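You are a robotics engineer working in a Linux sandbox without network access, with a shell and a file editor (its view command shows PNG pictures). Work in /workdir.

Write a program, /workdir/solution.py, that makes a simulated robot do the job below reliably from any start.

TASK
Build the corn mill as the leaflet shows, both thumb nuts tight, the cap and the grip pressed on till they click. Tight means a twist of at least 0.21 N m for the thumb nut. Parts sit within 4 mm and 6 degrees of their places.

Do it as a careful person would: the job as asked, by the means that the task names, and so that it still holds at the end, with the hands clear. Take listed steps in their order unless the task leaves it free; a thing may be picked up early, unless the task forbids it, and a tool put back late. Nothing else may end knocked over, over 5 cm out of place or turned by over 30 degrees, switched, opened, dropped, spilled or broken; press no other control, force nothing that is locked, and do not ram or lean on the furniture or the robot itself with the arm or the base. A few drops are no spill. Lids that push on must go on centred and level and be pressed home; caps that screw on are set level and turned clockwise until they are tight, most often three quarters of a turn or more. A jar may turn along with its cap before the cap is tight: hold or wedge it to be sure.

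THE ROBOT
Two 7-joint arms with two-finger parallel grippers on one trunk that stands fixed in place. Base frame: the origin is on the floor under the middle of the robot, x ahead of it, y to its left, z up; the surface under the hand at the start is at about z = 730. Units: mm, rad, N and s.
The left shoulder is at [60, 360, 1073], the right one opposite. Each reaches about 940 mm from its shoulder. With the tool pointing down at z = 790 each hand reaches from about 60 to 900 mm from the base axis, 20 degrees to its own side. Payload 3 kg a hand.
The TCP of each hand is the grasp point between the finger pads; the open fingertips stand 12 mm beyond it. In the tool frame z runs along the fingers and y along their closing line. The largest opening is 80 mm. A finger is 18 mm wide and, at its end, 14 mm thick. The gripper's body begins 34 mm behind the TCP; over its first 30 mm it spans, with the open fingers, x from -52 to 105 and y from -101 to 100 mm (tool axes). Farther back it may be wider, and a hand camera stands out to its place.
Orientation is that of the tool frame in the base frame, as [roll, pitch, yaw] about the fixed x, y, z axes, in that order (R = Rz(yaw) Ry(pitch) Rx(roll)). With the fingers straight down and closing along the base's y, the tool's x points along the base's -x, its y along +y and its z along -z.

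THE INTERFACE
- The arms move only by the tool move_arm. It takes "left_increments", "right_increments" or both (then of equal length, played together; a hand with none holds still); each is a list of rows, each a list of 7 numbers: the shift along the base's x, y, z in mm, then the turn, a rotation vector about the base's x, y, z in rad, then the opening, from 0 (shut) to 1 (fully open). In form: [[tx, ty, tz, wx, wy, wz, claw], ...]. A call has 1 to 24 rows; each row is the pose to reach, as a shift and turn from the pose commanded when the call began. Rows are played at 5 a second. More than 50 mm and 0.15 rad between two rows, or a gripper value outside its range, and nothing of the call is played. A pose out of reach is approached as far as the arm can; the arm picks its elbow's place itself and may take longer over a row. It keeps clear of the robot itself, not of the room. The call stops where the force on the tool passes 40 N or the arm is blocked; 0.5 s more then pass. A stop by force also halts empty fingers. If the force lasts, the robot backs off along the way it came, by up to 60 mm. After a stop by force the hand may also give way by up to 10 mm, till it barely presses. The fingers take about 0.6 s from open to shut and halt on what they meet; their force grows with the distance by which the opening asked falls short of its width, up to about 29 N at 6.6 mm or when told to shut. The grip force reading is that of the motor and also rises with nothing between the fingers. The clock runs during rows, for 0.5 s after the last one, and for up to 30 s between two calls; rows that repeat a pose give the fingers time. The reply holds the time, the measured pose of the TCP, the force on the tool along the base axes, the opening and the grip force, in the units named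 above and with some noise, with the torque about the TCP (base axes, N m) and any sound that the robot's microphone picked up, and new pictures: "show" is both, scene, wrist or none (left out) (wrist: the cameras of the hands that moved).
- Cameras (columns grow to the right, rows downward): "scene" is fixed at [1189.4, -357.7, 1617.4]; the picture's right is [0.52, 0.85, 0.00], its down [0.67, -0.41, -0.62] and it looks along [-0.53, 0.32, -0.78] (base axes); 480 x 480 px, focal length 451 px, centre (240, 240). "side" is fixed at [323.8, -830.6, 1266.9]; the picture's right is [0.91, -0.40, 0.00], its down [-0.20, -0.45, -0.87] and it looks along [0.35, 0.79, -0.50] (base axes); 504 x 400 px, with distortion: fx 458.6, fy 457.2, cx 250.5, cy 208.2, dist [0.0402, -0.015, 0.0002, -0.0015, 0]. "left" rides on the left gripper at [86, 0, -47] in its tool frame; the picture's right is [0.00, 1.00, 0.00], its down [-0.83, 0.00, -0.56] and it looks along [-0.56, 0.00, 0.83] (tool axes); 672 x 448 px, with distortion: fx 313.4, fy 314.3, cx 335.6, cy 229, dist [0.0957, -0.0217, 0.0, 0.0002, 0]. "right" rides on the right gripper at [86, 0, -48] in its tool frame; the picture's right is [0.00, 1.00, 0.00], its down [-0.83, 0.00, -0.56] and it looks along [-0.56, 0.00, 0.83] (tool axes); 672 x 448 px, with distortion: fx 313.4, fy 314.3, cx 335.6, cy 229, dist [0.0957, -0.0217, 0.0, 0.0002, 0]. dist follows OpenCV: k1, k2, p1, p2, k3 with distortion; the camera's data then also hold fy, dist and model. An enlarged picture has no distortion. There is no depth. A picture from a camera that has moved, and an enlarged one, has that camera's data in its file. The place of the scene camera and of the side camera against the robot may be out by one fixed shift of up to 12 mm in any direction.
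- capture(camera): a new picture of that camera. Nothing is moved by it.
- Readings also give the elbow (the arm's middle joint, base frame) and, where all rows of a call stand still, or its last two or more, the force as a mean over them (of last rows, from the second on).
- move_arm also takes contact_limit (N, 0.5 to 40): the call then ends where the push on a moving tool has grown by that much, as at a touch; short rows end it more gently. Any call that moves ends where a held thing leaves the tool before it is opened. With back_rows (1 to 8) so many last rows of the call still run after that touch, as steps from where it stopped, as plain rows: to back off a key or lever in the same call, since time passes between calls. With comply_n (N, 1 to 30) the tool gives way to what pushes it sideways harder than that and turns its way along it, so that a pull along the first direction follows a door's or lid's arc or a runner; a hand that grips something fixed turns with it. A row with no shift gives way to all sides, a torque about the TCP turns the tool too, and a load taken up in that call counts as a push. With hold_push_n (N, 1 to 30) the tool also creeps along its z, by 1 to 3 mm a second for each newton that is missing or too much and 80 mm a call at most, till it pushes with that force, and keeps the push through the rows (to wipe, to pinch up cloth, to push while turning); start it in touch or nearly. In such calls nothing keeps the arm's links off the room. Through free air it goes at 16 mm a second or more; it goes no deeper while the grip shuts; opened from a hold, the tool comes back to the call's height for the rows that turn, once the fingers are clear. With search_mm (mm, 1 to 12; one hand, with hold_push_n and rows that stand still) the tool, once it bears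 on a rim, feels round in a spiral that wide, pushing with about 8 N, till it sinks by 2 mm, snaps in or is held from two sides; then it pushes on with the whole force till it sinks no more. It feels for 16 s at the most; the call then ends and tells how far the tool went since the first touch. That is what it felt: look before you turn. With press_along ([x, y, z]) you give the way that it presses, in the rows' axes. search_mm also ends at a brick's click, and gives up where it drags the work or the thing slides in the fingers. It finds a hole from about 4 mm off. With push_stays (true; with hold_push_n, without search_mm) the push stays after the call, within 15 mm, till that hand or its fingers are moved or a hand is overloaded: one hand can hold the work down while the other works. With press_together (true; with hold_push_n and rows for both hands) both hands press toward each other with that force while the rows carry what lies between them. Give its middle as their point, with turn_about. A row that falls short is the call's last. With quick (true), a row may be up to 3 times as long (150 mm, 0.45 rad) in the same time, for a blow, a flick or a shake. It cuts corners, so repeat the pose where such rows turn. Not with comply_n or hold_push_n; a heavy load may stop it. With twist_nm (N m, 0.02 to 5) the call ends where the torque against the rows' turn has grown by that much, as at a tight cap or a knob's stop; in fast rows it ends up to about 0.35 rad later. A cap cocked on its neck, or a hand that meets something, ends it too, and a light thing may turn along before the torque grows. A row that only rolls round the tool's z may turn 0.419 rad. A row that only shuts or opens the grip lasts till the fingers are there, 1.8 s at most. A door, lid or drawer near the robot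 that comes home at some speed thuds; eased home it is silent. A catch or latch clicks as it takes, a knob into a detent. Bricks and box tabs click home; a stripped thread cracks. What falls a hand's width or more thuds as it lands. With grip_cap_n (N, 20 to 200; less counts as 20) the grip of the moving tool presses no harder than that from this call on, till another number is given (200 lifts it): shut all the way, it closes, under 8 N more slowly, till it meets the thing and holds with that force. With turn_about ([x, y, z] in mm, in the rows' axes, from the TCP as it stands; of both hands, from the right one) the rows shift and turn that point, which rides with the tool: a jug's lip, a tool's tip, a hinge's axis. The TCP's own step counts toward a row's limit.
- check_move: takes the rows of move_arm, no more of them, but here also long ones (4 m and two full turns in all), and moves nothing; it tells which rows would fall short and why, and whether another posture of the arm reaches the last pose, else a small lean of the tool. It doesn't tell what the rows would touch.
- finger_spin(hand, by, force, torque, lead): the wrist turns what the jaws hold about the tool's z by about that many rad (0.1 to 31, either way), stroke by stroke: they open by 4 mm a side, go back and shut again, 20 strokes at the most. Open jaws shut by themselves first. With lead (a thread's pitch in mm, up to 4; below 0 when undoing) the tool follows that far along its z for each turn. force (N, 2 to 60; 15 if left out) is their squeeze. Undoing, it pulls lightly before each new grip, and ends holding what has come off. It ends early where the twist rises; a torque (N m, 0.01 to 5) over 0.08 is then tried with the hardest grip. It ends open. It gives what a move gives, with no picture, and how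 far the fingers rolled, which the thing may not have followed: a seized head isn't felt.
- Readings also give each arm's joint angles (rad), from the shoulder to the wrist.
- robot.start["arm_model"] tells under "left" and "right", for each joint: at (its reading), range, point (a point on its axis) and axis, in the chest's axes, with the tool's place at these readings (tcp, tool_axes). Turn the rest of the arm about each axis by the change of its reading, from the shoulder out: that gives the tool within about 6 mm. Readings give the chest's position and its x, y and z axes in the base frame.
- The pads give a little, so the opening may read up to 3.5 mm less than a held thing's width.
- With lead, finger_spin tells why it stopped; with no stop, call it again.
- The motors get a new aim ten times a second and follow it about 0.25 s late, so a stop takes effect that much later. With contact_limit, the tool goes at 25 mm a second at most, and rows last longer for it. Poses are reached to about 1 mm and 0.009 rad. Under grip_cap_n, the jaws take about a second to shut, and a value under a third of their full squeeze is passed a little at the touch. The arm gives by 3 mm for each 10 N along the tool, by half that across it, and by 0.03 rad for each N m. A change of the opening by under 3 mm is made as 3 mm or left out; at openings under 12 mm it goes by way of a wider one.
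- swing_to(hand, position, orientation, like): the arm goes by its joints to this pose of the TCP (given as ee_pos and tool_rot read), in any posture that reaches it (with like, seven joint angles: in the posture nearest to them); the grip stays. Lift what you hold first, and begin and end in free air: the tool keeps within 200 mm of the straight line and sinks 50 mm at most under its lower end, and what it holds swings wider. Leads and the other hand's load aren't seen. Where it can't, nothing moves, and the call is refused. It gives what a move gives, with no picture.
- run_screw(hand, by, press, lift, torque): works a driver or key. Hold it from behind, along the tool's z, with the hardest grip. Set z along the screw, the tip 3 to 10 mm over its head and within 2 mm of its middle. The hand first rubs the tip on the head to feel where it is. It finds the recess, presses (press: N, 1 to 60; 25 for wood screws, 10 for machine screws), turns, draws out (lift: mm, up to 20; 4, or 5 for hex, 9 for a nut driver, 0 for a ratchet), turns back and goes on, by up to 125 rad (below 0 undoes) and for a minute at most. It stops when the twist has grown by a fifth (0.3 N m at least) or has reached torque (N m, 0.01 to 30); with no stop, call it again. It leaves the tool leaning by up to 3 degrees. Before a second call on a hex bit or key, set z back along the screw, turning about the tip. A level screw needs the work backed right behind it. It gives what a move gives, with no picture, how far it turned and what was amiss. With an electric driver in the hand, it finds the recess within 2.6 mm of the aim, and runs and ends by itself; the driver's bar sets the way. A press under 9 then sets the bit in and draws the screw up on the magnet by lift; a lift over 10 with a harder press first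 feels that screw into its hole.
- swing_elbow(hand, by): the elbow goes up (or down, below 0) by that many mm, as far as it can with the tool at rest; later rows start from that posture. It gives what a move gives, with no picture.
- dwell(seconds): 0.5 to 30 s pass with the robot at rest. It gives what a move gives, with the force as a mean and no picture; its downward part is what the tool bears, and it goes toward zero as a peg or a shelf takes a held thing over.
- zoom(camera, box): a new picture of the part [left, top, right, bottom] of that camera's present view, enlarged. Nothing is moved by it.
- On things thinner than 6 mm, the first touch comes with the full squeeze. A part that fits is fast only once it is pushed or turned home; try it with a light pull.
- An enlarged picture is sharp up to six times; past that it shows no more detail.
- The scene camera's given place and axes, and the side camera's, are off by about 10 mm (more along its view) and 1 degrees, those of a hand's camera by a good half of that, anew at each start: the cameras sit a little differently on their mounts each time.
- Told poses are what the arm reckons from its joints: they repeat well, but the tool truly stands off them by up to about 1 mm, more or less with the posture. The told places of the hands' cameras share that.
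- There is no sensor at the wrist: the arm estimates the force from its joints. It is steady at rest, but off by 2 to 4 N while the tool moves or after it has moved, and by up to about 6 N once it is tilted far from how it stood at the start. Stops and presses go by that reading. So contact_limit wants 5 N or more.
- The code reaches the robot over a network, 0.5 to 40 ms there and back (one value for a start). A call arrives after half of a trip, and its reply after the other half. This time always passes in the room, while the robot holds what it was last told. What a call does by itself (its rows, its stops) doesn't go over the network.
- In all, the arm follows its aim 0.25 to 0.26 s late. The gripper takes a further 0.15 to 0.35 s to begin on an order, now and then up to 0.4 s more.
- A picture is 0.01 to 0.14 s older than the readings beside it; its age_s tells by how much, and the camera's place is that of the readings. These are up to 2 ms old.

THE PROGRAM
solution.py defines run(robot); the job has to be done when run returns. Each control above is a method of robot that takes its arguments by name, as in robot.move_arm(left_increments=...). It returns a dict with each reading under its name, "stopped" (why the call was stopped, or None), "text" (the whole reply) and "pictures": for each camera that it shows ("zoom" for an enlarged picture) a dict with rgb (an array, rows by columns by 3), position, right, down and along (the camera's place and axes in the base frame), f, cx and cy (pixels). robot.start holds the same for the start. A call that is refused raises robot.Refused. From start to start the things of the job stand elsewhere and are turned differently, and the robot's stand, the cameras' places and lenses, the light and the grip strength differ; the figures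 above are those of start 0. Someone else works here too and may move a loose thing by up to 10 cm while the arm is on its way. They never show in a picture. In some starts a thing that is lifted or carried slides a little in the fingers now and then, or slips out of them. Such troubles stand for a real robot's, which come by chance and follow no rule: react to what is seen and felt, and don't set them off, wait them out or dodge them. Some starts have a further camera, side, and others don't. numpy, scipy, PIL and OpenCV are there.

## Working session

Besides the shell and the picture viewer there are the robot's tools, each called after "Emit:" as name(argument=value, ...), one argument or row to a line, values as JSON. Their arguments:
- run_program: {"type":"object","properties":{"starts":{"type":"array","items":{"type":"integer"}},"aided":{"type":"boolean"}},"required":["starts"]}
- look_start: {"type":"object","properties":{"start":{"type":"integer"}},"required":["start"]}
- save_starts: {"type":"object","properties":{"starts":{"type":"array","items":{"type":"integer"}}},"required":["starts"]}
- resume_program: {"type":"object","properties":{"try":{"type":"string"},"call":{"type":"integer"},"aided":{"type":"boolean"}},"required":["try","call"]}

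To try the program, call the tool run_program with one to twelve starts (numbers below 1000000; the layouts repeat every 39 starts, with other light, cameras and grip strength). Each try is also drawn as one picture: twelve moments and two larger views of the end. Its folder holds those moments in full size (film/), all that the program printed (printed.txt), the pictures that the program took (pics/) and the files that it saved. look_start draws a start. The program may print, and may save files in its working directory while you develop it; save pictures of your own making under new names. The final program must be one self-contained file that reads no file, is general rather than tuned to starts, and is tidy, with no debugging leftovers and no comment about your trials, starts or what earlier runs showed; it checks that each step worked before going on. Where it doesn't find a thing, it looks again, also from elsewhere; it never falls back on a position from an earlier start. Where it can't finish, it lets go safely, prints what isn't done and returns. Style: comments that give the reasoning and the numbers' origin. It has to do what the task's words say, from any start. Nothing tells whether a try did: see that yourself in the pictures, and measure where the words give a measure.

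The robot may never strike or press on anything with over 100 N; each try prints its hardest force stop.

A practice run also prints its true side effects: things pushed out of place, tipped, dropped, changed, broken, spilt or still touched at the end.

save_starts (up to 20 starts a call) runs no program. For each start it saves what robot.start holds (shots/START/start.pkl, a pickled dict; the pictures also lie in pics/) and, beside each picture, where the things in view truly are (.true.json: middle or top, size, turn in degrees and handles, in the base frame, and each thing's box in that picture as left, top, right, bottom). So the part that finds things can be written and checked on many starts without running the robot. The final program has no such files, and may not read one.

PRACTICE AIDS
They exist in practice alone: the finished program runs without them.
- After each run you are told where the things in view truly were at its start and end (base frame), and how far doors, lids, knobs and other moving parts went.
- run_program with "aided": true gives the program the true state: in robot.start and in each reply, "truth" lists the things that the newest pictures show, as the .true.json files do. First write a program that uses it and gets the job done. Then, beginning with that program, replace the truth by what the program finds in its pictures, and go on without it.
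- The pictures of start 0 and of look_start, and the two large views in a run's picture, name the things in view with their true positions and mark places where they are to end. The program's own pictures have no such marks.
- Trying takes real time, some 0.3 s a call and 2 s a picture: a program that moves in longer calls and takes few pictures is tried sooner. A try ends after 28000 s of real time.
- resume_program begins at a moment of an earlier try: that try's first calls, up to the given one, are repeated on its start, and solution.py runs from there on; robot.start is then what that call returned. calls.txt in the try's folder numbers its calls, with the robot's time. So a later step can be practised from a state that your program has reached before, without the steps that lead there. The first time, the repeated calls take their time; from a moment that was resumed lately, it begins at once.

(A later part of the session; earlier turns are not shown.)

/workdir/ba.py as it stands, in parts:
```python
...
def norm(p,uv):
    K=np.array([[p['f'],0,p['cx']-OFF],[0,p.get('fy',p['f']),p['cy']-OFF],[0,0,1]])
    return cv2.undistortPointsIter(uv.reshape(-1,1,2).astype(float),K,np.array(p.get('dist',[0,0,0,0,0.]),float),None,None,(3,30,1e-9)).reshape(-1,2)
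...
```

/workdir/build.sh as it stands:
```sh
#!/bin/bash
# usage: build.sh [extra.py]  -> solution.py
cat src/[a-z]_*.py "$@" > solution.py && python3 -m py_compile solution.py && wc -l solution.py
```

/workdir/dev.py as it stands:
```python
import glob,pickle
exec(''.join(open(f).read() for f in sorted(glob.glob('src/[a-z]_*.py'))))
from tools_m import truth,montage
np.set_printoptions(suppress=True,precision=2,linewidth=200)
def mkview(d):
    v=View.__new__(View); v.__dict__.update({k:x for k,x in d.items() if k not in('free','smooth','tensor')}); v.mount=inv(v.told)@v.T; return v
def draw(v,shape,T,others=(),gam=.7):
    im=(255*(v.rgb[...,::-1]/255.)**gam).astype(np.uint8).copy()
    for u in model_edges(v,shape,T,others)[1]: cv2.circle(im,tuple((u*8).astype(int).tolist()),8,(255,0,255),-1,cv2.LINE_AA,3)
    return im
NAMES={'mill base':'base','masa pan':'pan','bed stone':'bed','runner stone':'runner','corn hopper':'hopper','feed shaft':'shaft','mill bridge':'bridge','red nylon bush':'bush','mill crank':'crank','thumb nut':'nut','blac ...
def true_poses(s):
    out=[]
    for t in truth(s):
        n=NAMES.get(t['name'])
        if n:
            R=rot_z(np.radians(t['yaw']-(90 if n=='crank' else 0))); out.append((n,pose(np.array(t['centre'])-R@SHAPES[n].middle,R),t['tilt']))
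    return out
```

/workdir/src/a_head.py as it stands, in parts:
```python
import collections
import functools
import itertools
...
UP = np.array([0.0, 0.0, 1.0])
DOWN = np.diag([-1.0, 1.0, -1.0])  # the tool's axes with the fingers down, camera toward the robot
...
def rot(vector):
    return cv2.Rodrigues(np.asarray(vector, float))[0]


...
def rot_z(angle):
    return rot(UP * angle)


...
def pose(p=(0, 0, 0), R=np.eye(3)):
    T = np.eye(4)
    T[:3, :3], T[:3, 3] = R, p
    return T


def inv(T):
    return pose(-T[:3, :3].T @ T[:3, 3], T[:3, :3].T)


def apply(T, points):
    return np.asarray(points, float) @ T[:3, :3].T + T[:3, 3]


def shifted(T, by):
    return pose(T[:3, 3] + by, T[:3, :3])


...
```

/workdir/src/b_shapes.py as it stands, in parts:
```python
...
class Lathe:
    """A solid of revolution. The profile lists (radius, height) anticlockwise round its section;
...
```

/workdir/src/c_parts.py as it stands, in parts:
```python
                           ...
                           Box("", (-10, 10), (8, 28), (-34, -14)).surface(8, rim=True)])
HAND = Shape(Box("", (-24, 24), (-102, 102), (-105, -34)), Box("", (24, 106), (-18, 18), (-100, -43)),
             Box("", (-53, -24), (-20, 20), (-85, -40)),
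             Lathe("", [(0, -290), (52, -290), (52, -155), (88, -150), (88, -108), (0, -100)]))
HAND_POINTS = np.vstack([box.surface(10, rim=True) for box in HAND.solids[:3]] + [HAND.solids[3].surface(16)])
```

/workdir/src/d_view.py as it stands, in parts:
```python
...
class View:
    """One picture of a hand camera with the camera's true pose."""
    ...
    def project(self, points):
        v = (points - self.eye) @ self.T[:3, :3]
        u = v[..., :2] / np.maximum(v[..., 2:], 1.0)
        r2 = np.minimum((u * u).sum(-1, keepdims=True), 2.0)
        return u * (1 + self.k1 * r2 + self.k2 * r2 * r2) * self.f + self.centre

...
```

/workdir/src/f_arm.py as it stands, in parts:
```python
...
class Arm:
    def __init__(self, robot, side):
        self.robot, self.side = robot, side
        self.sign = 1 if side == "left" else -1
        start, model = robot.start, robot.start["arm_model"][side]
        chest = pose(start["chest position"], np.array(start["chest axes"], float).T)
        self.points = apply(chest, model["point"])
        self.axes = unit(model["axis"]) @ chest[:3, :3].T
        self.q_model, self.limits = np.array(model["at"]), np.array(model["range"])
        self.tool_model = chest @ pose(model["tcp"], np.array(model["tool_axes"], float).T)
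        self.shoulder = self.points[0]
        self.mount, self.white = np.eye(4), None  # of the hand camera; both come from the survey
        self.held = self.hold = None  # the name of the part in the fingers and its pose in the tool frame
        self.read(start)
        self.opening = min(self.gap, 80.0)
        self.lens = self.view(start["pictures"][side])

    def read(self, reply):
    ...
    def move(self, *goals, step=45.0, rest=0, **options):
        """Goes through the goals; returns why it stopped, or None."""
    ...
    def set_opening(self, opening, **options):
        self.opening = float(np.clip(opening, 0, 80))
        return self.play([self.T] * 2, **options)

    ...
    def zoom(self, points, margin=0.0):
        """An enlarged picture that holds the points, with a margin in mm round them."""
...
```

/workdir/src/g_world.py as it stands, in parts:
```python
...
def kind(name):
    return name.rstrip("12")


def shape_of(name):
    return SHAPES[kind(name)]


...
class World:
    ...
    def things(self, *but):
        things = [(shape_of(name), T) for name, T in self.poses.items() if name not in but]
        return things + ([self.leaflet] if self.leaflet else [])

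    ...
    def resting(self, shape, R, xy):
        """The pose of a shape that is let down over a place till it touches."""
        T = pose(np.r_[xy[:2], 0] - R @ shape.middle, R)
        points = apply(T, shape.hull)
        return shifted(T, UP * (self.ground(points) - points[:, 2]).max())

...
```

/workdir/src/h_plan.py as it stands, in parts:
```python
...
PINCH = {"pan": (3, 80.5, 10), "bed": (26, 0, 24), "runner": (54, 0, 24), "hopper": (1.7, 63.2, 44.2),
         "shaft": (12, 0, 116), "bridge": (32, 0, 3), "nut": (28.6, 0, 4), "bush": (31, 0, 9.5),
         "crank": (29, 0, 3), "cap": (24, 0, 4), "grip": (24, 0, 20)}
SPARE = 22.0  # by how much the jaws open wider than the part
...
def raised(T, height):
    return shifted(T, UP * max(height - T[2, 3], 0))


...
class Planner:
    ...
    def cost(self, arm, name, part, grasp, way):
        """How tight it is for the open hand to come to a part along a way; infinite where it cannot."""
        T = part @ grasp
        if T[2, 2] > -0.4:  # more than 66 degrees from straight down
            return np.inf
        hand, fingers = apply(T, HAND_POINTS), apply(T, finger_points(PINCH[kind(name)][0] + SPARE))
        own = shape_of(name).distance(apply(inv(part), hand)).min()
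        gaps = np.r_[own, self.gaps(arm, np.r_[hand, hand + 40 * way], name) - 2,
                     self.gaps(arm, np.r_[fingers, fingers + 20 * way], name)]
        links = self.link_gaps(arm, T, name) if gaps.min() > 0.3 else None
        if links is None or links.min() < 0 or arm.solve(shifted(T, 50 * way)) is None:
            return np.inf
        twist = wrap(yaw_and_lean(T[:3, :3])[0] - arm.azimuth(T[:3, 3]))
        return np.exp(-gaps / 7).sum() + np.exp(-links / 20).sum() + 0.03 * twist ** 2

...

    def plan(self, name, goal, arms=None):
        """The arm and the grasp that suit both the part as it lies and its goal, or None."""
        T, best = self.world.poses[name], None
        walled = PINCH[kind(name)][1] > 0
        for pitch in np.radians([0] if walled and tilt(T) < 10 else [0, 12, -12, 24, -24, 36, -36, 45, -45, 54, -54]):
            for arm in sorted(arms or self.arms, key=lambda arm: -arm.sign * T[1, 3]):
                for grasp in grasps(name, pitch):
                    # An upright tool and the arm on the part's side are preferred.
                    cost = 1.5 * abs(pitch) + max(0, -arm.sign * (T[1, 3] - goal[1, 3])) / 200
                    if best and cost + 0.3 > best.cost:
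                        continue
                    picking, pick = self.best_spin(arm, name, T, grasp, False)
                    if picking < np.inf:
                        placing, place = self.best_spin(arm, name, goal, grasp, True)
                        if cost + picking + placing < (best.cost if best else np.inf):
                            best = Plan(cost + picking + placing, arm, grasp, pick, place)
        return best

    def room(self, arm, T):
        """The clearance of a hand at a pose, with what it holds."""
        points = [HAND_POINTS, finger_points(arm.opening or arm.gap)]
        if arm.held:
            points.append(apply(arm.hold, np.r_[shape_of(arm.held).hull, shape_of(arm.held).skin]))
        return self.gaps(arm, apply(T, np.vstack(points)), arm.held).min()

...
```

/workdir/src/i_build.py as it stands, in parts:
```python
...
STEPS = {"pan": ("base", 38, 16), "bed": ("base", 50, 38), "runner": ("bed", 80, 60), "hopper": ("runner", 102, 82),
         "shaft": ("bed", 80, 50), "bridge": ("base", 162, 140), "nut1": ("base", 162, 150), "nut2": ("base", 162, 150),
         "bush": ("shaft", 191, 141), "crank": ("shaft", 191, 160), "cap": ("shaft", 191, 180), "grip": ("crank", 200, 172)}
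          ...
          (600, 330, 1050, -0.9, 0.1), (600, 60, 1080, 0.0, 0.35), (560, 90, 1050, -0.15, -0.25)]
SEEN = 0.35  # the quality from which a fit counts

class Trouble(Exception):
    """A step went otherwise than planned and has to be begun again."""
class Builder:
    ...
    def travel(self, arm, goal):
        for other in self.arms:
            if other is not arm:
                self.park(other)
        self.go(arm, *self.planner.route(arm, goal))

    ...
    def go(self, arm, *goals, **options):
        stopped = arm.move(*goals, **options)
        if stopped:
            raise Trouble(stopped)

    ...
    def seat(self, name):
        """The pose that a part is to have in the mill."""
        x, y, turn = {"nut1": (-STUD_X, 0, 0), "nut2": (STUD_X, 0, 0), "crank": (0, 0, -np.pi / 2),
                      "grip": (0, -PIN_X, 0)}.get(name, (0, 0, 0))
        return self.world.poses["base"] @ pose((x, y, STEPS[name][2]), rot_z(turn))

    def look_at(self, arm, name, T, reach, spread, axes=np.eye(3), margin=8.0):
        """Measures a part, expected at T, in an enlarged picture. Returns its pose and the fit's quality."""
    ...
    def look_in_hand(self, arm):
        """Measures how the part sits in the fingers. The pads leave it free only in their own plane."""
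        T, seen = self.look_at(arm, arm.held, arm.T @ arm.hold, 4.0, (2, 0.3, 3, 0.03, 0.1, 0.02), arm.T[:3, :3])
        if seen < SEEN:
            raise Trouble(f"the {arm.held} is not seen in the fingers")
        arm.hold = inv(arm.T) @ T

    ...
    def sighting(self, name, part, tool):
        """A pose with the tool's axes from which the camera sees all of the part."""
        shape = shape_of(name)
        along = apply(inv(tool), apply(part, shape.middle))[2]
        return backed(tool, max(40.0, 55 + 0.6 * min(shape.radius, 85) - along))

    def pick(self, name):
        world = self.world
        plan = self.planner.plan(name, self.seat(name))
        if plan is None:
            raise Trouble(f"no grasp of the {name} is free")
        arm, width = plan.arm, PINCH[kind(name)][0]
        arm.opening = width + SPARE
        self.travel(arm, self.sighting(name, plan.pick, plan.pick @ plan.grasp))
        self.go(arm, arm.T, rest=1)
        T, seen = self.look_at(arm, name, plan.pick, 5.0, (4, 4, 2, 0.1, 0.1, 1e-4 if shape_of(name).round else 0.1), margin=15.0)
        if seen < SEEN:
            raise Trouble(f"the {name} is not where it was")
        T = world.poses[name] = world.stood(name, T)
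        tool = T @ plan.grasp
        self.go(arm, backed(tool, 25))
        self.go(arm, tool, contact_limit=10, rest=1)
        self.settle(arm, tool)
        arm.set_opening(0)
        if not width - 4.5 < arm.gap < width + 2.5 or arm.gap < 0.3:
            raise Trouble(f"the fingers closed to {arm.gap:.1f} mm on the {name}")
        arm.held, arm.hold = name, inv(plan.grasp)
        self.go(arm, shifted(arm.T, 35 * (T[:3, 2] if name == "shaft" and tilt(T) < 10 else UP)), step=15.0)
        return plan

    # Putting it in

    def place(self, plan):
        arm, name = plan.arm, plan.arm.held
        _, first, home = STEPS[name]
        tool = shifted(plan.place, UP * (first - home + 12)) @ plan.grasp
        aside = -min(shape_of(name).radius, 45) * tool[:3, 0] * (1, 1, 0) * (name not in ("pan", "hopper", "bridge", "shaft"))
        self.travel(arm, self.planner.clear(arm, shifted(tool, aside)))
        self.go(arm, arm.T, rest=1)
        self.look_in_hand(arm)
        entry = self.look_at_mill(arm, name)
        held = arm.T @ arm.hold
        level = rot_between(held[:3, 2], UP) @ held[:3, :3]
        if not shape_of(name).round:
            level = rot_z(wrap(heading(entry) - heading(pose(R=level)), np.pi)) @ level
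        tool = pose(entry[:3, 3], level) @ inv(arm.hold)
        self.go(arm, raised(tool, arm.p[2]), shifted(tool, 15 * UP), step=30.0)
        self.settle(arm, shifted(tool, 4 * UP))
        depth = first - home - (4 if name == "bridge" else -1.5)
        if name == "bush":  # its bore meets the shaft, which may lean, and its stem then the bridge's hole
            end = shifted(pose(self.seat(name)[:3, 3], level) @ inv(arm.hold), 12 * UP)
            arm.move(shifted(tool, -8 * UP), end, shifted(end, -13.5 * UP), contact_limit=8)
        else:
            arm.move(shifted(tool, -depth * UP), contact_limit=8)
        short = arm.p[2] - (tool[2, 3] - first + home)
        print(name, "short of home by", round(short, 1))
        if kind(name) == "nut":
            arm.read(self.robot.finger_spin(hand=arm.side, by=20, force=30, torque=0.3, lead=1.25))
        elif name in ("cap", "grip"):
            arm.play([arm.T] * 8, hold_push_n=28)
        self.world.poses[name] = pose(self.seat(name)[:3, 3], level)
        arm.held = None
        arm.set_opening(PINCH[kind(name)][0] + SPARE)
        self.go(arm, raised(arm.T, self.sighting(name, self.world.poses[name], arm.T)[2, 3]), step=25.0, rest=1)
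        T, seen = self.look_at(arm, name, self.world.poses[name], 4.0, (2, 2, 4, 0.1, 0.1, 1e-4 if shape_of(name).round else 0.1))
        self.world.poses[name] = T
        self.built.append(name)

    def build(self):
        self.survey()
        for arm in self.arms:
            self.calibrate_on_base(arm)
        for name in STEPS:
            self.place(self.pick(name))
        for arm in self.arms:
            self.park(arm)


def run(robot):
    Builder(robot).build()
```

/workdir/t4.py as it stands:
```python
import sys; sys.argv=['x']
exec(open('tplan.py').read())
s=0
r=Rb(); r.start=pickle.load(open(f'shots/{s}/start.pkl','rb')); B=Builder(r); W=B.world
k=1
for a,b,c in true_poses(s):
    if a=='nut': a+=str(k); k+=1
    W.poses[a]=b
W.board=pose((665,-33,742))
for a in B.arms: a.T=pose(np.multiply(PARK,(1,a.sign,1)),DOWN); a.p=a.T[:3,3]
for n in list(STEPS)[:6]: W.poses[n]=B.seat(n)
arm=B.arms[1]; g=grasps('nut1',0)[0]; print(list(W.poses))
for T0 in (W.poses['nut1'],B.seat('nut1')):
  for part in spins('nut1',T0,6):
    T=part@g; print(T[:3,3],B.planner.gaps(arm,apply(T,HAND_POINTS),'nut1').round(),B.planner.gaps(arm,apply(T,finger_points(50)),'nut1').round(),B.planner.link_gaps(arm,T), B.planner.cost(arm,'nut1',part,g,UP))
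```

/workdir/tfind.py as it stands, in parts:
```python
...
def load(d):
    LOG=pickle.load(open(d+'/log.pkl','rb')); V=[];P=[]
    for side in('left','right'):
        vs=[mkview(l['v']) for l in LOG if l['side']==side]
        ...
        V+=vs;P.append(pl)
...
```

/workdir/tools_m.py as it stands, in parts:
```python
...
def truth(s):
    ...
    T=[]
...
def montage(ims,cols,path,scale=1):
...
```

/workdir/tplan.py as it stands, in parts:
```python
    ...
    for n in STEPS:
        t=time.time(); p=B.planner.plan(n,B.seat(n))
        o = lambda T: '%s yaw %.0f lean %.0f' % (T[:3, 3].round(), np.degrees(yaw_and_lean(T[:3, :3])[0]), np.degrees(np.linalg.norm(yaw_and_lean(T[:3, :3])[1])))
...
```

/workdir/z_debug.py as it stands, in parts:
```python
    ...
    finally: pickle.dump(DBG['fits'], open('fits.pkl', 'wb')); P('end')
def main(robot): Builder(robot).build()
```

```bash
cd /workdir && cat > ed.py <<'E'
def sub(f,a,b,n=1):
    f=f if '/' in f or f.endswith('.py') else __import__('glob').glob('src/%s_*.py'%f)[0]
    s=open(f).read(); assert s.count(a)>=1,(f,a); open(f,'w').write(s.replace(a,b,n))
def between(f,a,b,new):
    f=f if '/' in f or f.endswith('.py') else __import__('glob').glob('src/%s_*.py'%f)[0]
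    s=open(f).read(); i=s.index(a); j=s.index(b,i+1) if b else len(s); open(f,'w').write(s[:i]+new+s[j:])
E
python3 - <<'E'
from ed import *
sub('c','(-102, 102), (-105, -34))','(-102, 102), (-150, -34))')
sub('c','''Lathe("", [(0, -290), (52, -290), (52, -155), (88, -150), (88, -108), (0, -100)]))''','''Lathe("", [(0, -290), (52, -290), (47, -150), (47, -100), (30, -60), (0, -60)]))''')
sub('h','''        gaps = np.r_[own, self.gaps(arm, np.r_[hand, hand + 40 * way], name) - 2,
                     self.gaps(arm, np.r_[fingers, fingers + 20 * way], name)]''','''        # The fingers' place is known best, so a millimetre counts double for them.
        gaps = np.r_[own, self.gaps(arm, np.r_[hand, hand + 40 * way], name) - 2,
                     2 * self.gaps(arm, np.r_[fingers, fingers + 20 * way], name)]''')
sub('i','''self.planner.plan(name, self.seat(name))''','''self.planner.plan(name, shifted(self.seat(name), UP * LET_FALL.get(name, 0)))''')
sub('i','''SEEN = 0.35''','''LET_FALL = {"bridge": 5.0}  # the palm would meet the shaft before the bridge is home
SEEN = 0.35''')
sub('i','''(4 if name == "bridge" else -1.5)''','''LET_FALL.get(name, -1.5)''')
sub('tplan.py','B.planner.plan(n,B.seat(n))','B.planner.plan(n,shifted(B.seat(n),UP*LET_FALL.get(n,0)))')
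E
OMP_NUM_THREADS=1 python3 tplan.py 0; ./build.sh z_debug.py
```

```text
0 pan left 0.29 [530. 132. 764.] yaw -27 lean 0 | [575. -72. 780.] yaw -61 lean 0 0.7s
0 bed left 0.19 [768. 186. 778.] yaw -16 lean 0 | [645. -33. 816.] yaw -46 lean 0 0.4s
0 runner left 0.11 [791. 342. 778.] yaw -5 lean 0 | [645. -33. 838.] yaw -46 lean 0 0.4s
0 hopper right 0.04 [ 509. -211.  798.] yaw 23 lean 0 | [591.  -0. 880.] yaw 59 lean 0 0.4s
0 shaft left 0.17 [639. 352. 870.] yaw -1 lean 0 | [645. -33. 920.] yaw -31 lean 0 0.4s
0 bridge NONE 0.3s
0 nut1 right 1.89 [ 672. -206.  758.] yaw 75 lean 0 | [647.  75. 908.] yaw 89 lean 0 3.1s
0 nut2 left 0.63 [ 507. -111.  758.] yaw -6 lean 0 | [ 643. -141.  908.] yaw -91 lean 0 1.9s
0 bush left 1.00 [526. 384. 763.] yaw 3 lean 0 | [645. -33. 904.] yaw -91 lean 0 2.1s
0 crank right 1.30 [ 606. -476.  757.] yaw 22 lean 0 | [645. -33. 917.] yaw 179 lean 0 0.1s
0 cap right 0.81 [ 798. -204.  760.] yaw -15 lean 12 | [646. -33. 940.] yaw 29 lean 12 1.7s
0 grip right 0.13 [ 660. -264.  774.] yaw 50 lean 0 | [580. -32. 946.] yaw 29 lean 0 0.4s
1331 solution.py
```

```bash
cd /workdir && python3 - <<'E'
s=open('t4.py').read().replace("[:6]","[:5]").replace("nut1","bridge").replace("B.seat('bridge')","shifted(B.seat('bridge'),5*UP)")
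exec(s)
E
```

```text
['base', 'pan', 'bed', 'runner', 'hopper', 'shaft', 'bridge', 'bush', 'crank', 'nut1', 'nut2', 'cap', 'grip']
[780. -34. 765.] [ 22.   7.  -3.  -7. -23.  27. 200. 200. 200. 200. 200. 200. 200.  57. 448. 511.] [ 31.   0.  27.  27.  31.  76. 200. 200. 200. 200. 200. 200. 200.  11. 543. 553.] None inf
[780. -34. 765.] [ 22.   7.  -3.  -7. -23.  27. 200. 200. 200. 200.  71. 200. 200.  57. 501. 458.] [ 31.   0.  27.  27.  31.  76. 200. 200. 200. 200. 200. 200. 200.  11. 543. 553.] [ 38.09 140.   140.    68.38  38.03 -10.53 140.   140.   140.   140.   140.   140.   140.   140.   170.03 489.28 312.5 ] inf
[645. -33. 902.] [ 41. 144. 114.  92.  62.   3. 200. 200. 200. 200. 200. 200. 200. 194. 447. 512.] [ 91.  98.  69.  46.  16.  19. 200. 200. 200. 200. 200. 200. 200. 148. 542. 554.] None inf
[645. -33. 902.] [ 41. 144. 114.  92.  62.   3. 200. 200. 200. 200. 200. 200. 200. 194. 500. 459.] [ 91.  98.  69.  46.  16.  19. 200. 200. 200. 200. 200. 200. 200. 148. 542. 554.] [140.   140.   140.   140.   140.   140.   140.   140.   140.   140.   140.   140.   140.   140.   307.02 496.56 293.82] 0.9319136272103148
```

```bash
cd /workdir && python3 - <<'E'
from dev import *
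ims=[]
for s in (0,1,4,11,13,22,29,36,19):
    st=pickle.load(open(f'shots/{s}/start.pkl','rb'))
    bd=[t for t in truth(s) if 'board' in t['name']][0]['centre']
    v=View(st['pictures']['side'],np.eye(4),None,80) if 'side' in st['pictures'] else View(st['pictures']['scene'],np.eye(4),None,80)
    im=(255*(v.rgb[...,::-1]/255.)**.6).astype(np.uint8).copy()
    for dx,c in((-170,(255,0,255)),(-270,(0,255,255)),(-370,(0,0,255))):
        for y in range(-500,501,25):
            u=v.project(np.array([bd[0]+dx,bd[1]+y,730.])); cv2.circle(im,tuple(u.astype(int).tolist()),1,c,-1)
    cv2.putText(im,f'{s} {bd[:2]}',(5,20),0,.6,(0,255,255),2); ims.append(im)
montage(ims,3,'m1.png',1.1)
E
```

```text
(no output)
```

View /workdir/m1.png

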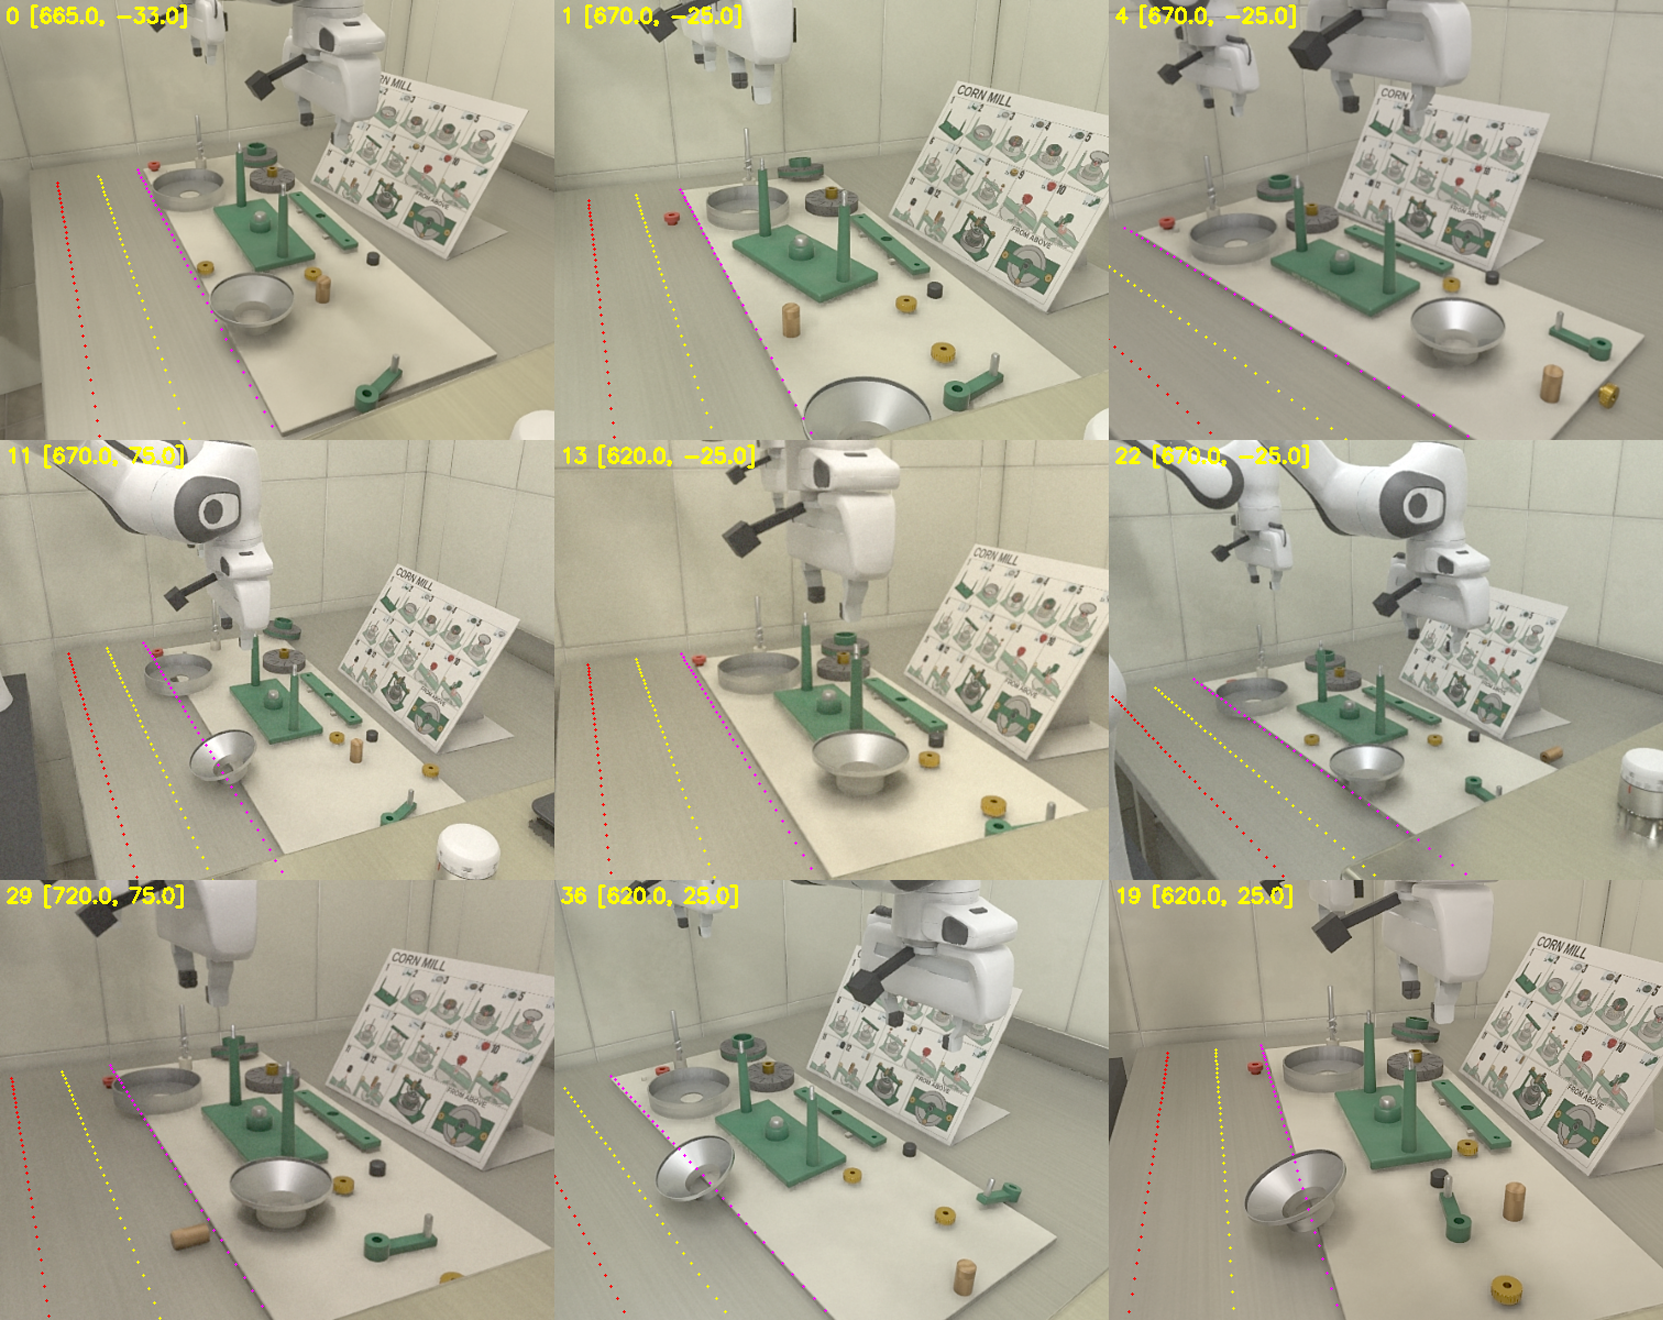

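```bash
cd /workdir
python3 - <<'E'
from ed import *
sub('h','''    def plan(self, name, goal, arms=None):
        """The arm and the grasp that suit both the part as it lies and its goal, or None."""
        T, best = self.world.poses[name], None
''','''    def plan(self, name, T, goal):
        """The arm and the grasp that suit a part both at T and at its goal, or None."""
        best = None
''')
sub('h','sorted(arms or self.arms,','sorted(self.arms,')
sub('h','''    def room(self, arm, T):''','''    def spots(self, name, R):
        """Free places for a part in an attitude, on the table in front of the board; the best first."""
        world, shape, found = self.world, shape_of(name), []
        for x, y in itertools.product((-215, -250, -285), range(-300, 301, 50)):
            T = world.resting(shape, R, apply(world.board, (x, y, 0)))
            room = world.room(apply(T, shape.hull), world.things(name)).min()
            if room > 30 and T[0, 3] > 370:  # nearer to the trunk the arms are cramped
                far = np.linalg.norm(T[:2, 3] - world.poses[name][:2, 3])
                found.append((far / 5 - min(room, 90), T))
        return [T for _, T in sorted(found, key=lambda pair: pair[0])]

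    def room(self, arm, T):''')
between('i','    def pick(self, name):','        arm, width = plan.arm','''    def goal(self, name):
        return shifted(self.seat(name), UP * LET_FALL.get(name, 0))

    def plan_in_turn(self, name, T):
        """The plan for a part at T as it will be when the parts before it are in the mill."""
        later = copy.copy(self.world)
        later.poses = dict(later.poses, **{part: self.seat(part) for part in itertools.takewhile(name.__ne__, STEPS)})
        return Planner(later, self.arms).plan(name, T, self.goal(name))

    def lay_aside(self, name):
        """Moves a part to a place from which it can be built in when its turn comes."""
        T = self.world.poses[name]
        for spot in self.planner.spots(name, rot_z(np.pi / 2))[:8]:
            plan = self.plan_in_turn(name, spot) and self.planner.plan(name, T, spot)
            if plan:
                self.pick(name, plan)
                self.set_down(plan.arm, plan.place)
                return
        raise Trouble(f"there is no way to move the {name}")

    def set_down(self, arm, spot):
        name = arm.held
        self.travel(arm, shifted(spot, 25 * UP) @ inv(arm.hold))
        self.go(arm, arm.T, rest=1)
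        self.look_in_hand(arm)
        tool = spot @ inv(arm.hold)
        self.go(arm, shifted(tool, 10 * UP), rest=1)
        arm.move(shifted(tool, -3 * UP), contact_limit=6)
        self.release(arm)

    def release(self, arm):
        """Opens the fingers and draws the hand up till its camera sees the part."""
        name, T = arm.held, arm.T @ arm.hold
        self.world.poses[name], arm.held = T, None
        arm.set_opening(PINCH[kind(name)][0] + SPARE)
        self.go(arm, raised(arm.T, self.sighting(name, T, arm.T)[2, 3]), step=25.0, rest=1)

    def pick(self, name, plan):
        world = self.world
''')
sub('i',"        return plan\n\n    # Putting","\n    # Putting")
between('i',"        self.world.poses[name] = pose(self.seat(name)[:3, 3], level)","        T, seen = self.look_at(arm, name, self.world.poses[name], 4.0","        self.release(arm)\n        self.world.poses[name] = pose(self.seat(name)[:3, 3], level)\n")
sub('i','''        for name in STEPS:
            self.place(self.pick(name))
''','''        for name in STEPS:
            if not self.plan_in_turn(name, self.world.poses[name]):
                self.lay_aside(name)
        self.steps()

    def steps(self):
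        for name in STEPS:
            if name not in self.built:
                plan = self.planner.plan(name, self.world.poses[name], self.goal(name))
                self.pick(name, plan)
                self.place(plan)
''')
sub('a','import functools','import copy\nimport functools')
sub('z_debug.py','def main(robot): Builder(robot).build()','''def main(robot): Builder(robot).build()
_cal = Builder.calibrate_on_base
def cal(s, arm):
    _cal(s, arm)
    if arm.side == 'right':
        b = s.world.poses['base'][:3, 3]
        s.travel(arm, pose(b + (-190, 0, 160), rot((0, 0.2, 0)) @ DOWN)); s.go(arm, arm.T, rest=1)
        cv2.imwrite('letters.jpg', arm.zoom([b + (-60, -100, 0), b + (-60, 100, 16)], 10).rgb[::-1, ::-1, ::-1])
Builder.calibrate_on_base = cal
''')
E
./build.sh z_debug.py
```

```text
1392 solution.py
```

Emit:
run_program(
  starts=[0],
)

```text
start 0: the program ran to its end; ended at 410 s after 245 calls; force stops 0; side effects: none; picture: runs/012_start0/film.png
truly, at the start (base frame, mm): mill base middle [645.0, -33.0, 823.0], turned -91.0 degrees; masa pan middle [567.0, 204.0, 759.0], turned -102.0 degrees; bed stone middle [768.0, 186.0, 763.0], turned -91.0 degrees; runner stone middle [791.0, 342.0, 763.0], turned -35.0 degrees; corn hopper middle [534.0, -269.0, 767.0], turned 23.0 degrees; feed shaft middle [639.0, 352.0, 812.0], turned -91.0 degrees; mill bridge middle [780.0, -34.0, 755.0], turned -91.0 degrees; red nylon bush middle [526.0, 384.0, 751.0], turned -42.0 degrees; mill crank middle [633.0, -465.0, 762.0], turned 112.0 degrees; thumb nut middle [672.0, -206.0, 750.0], turned -45.0 degrees; thumb nut middle [507.0, -111.0, 750.0], turned -36.0 degrees; black shaft cap middle [797.0, -204.0, 751.0],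 turned -105.0 degrees; wooden grip middle [660.0, -264.0, 763.0], turned -100.0 degrees; cream prep board middle [665.0, -33.0, 749.0], turned -91.0 degrees
truly, at the end (base frame, mm): mill base middle [645.0, -33.0, 823.0], turned -91.0 degrees; masa pan middle [645.0, -33.0, 778.0], turned 167.0 degrees; bed stone middle [644.0, -33.0, 803.0], turned -138.0 degrees; runner stone middle [645.0, -33.0, 825.0], turned -77.0 degrees; corn hopper middle [645.0, -34.0, 851.0], turned -50.0 degrees; feed shaft middle [644.0, -33.0, 864.0], turned -130.0 degrees; mill bridge middle [645.0, -33.0, 887.0], turned -91.0 degrees; red nylon bush middle [526.0, 384.0, 751.0], turned -42.0 degrees; mill crank middle [633.0, -465.0, 762.0], turned 112.0 degrees; thumb nut middle [643.0, -141.0, 906.0], turned -111.0 degrees; thumb nut middle [506.0, -111.0, 750.0], turned -33.0 degrees; black shaft cap middle [797.0, -204.0, 751.0], turned -105.0 degrees; wooden grip middle [660.0, -264.0, 763.0], turned -100.0 degrees; cream prep board middle [665.0, -33.0, 749.0], turned -91.0 degrees
truly, parts that move: dial turns from 0 (shut) to 355 (open) degrees: 0 at the start, 0 to 0 on the way, 0 at the end
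  812.4] F [-2.1, -0.5, 0.2] M [-0.04, -0.24, -0.04] gap 50.7 right joints allow a turn about the tool's z of: [2.443, -4.712]
[238 582s]   fit 36 pick nut at [ 506.3 -111.7  743.2] tilt 1.1 d=[-0.89  0.25  3.01] r=[-0.6 -1.3  0. ] q 0.87
[239 582s]     move_arm r {} p [ 506.5 -110.9  784.1] F [-1.0, -1.2, 1.2] M [0.09, -0.08, -0.07] gap 50.7 right joints allow a turn about the tool's z of: [2.443, -4.712]
[240 584s]     move_arm r {'contact_limit': 10} p [ 506.9 -112.   759.1] F [-1.2, -0.6, 1.6] M [-0.01, -0.14, 0.07] gap 50.7 right joints allow a turn about the tool's z of: [2.618, -4.712]
[241 585s]     move_arm r {} p [ 506.  -111.4  759.2] F [-1.2, -1.2, 0.9] M [0.06, -0.1, 0.04] gap 50.7 right joints allow a turn about the tool's z of: [2.443, -4.712]
[242 585s]     move_arm r {} p [ 506.9 -111.9  759.1] F [-1.7, 0.0, 0.8] M [-0.05, -0.1, 0.07] gap 50.7 right joints allow a turn about the tool's z of: [2.443, -4.712]
[243 586s]     move_arm r {} p [ 506.3 -111.3  759.4] F [-0.5, -0.2, 0.4] M [0.0, 0.0, 0.12] gap 50.7 right joints allow a turn about the tool's z of: [2.443, -4.712]
[244 592s]     move_arm r {} p [ 506.3 -111.4  759.3] F [-0.6, -0.4, 0.4] M [-0.01, 0.0, 0.12] gap 27.7 right joints allow a turn about the tool's z of: [2.443, -4.712]
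[245 593s]     move_arm r {} p [ 506.1 -112.   794.3] F [-0.7, -0.4, -0.7] M [-0.16, -0.08, 0.04] gap 17.7 right joints allow a turn about the tool's z of: [2.443, -4.712] | stopped in row 3 (right hand): the held thing left the tool; the commanded pose is now the measured one
Traceback (most recent call last):
  File "solution.py", line 1380, in run
    try: main(robot)
         ~~~~^^^^^^^
  File "solution.py", line 1383, in main
    def main(robot): Builder(robot).build()
                     ~~~~~~~~~~~~~~~~~~~~^^
  File "solution.py", line 1286, in build
    self.steps()
    ~~~~~~~~~~^^
  File "solution.py", line 1292, in steps
    self.pick(name, plan)
    ~~~~~~~~~^^^^^^^^^^^^
  File "solution.py", line 1369, in pick
    return _pick(s, name, *a, **k)
  File "solution.py", line 1241, in pick
    self.go(arm, shifted(arm.T, 35 * (T[:3, 2] if name == "shaft" and tilt(T) < 10 else UP)), step=15.0)
    ~~~~~~~^^^^^^^^^^^^^^^^^^^^^^^^^^^^^^^^^^^^^^^^^^^^^^^^^^^^^^^^^^^^^^^^^^^^^^^^^^^^^^^^^^^^^^^^^^^^^
  File "solution.py", line 1091, in go
    raise Trouble(stopped)
<run_path>.Trouble: stopped in row 3 (right hand): the held thing left the tool; the commanded pose is now the measured one
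[245 593s] end
```

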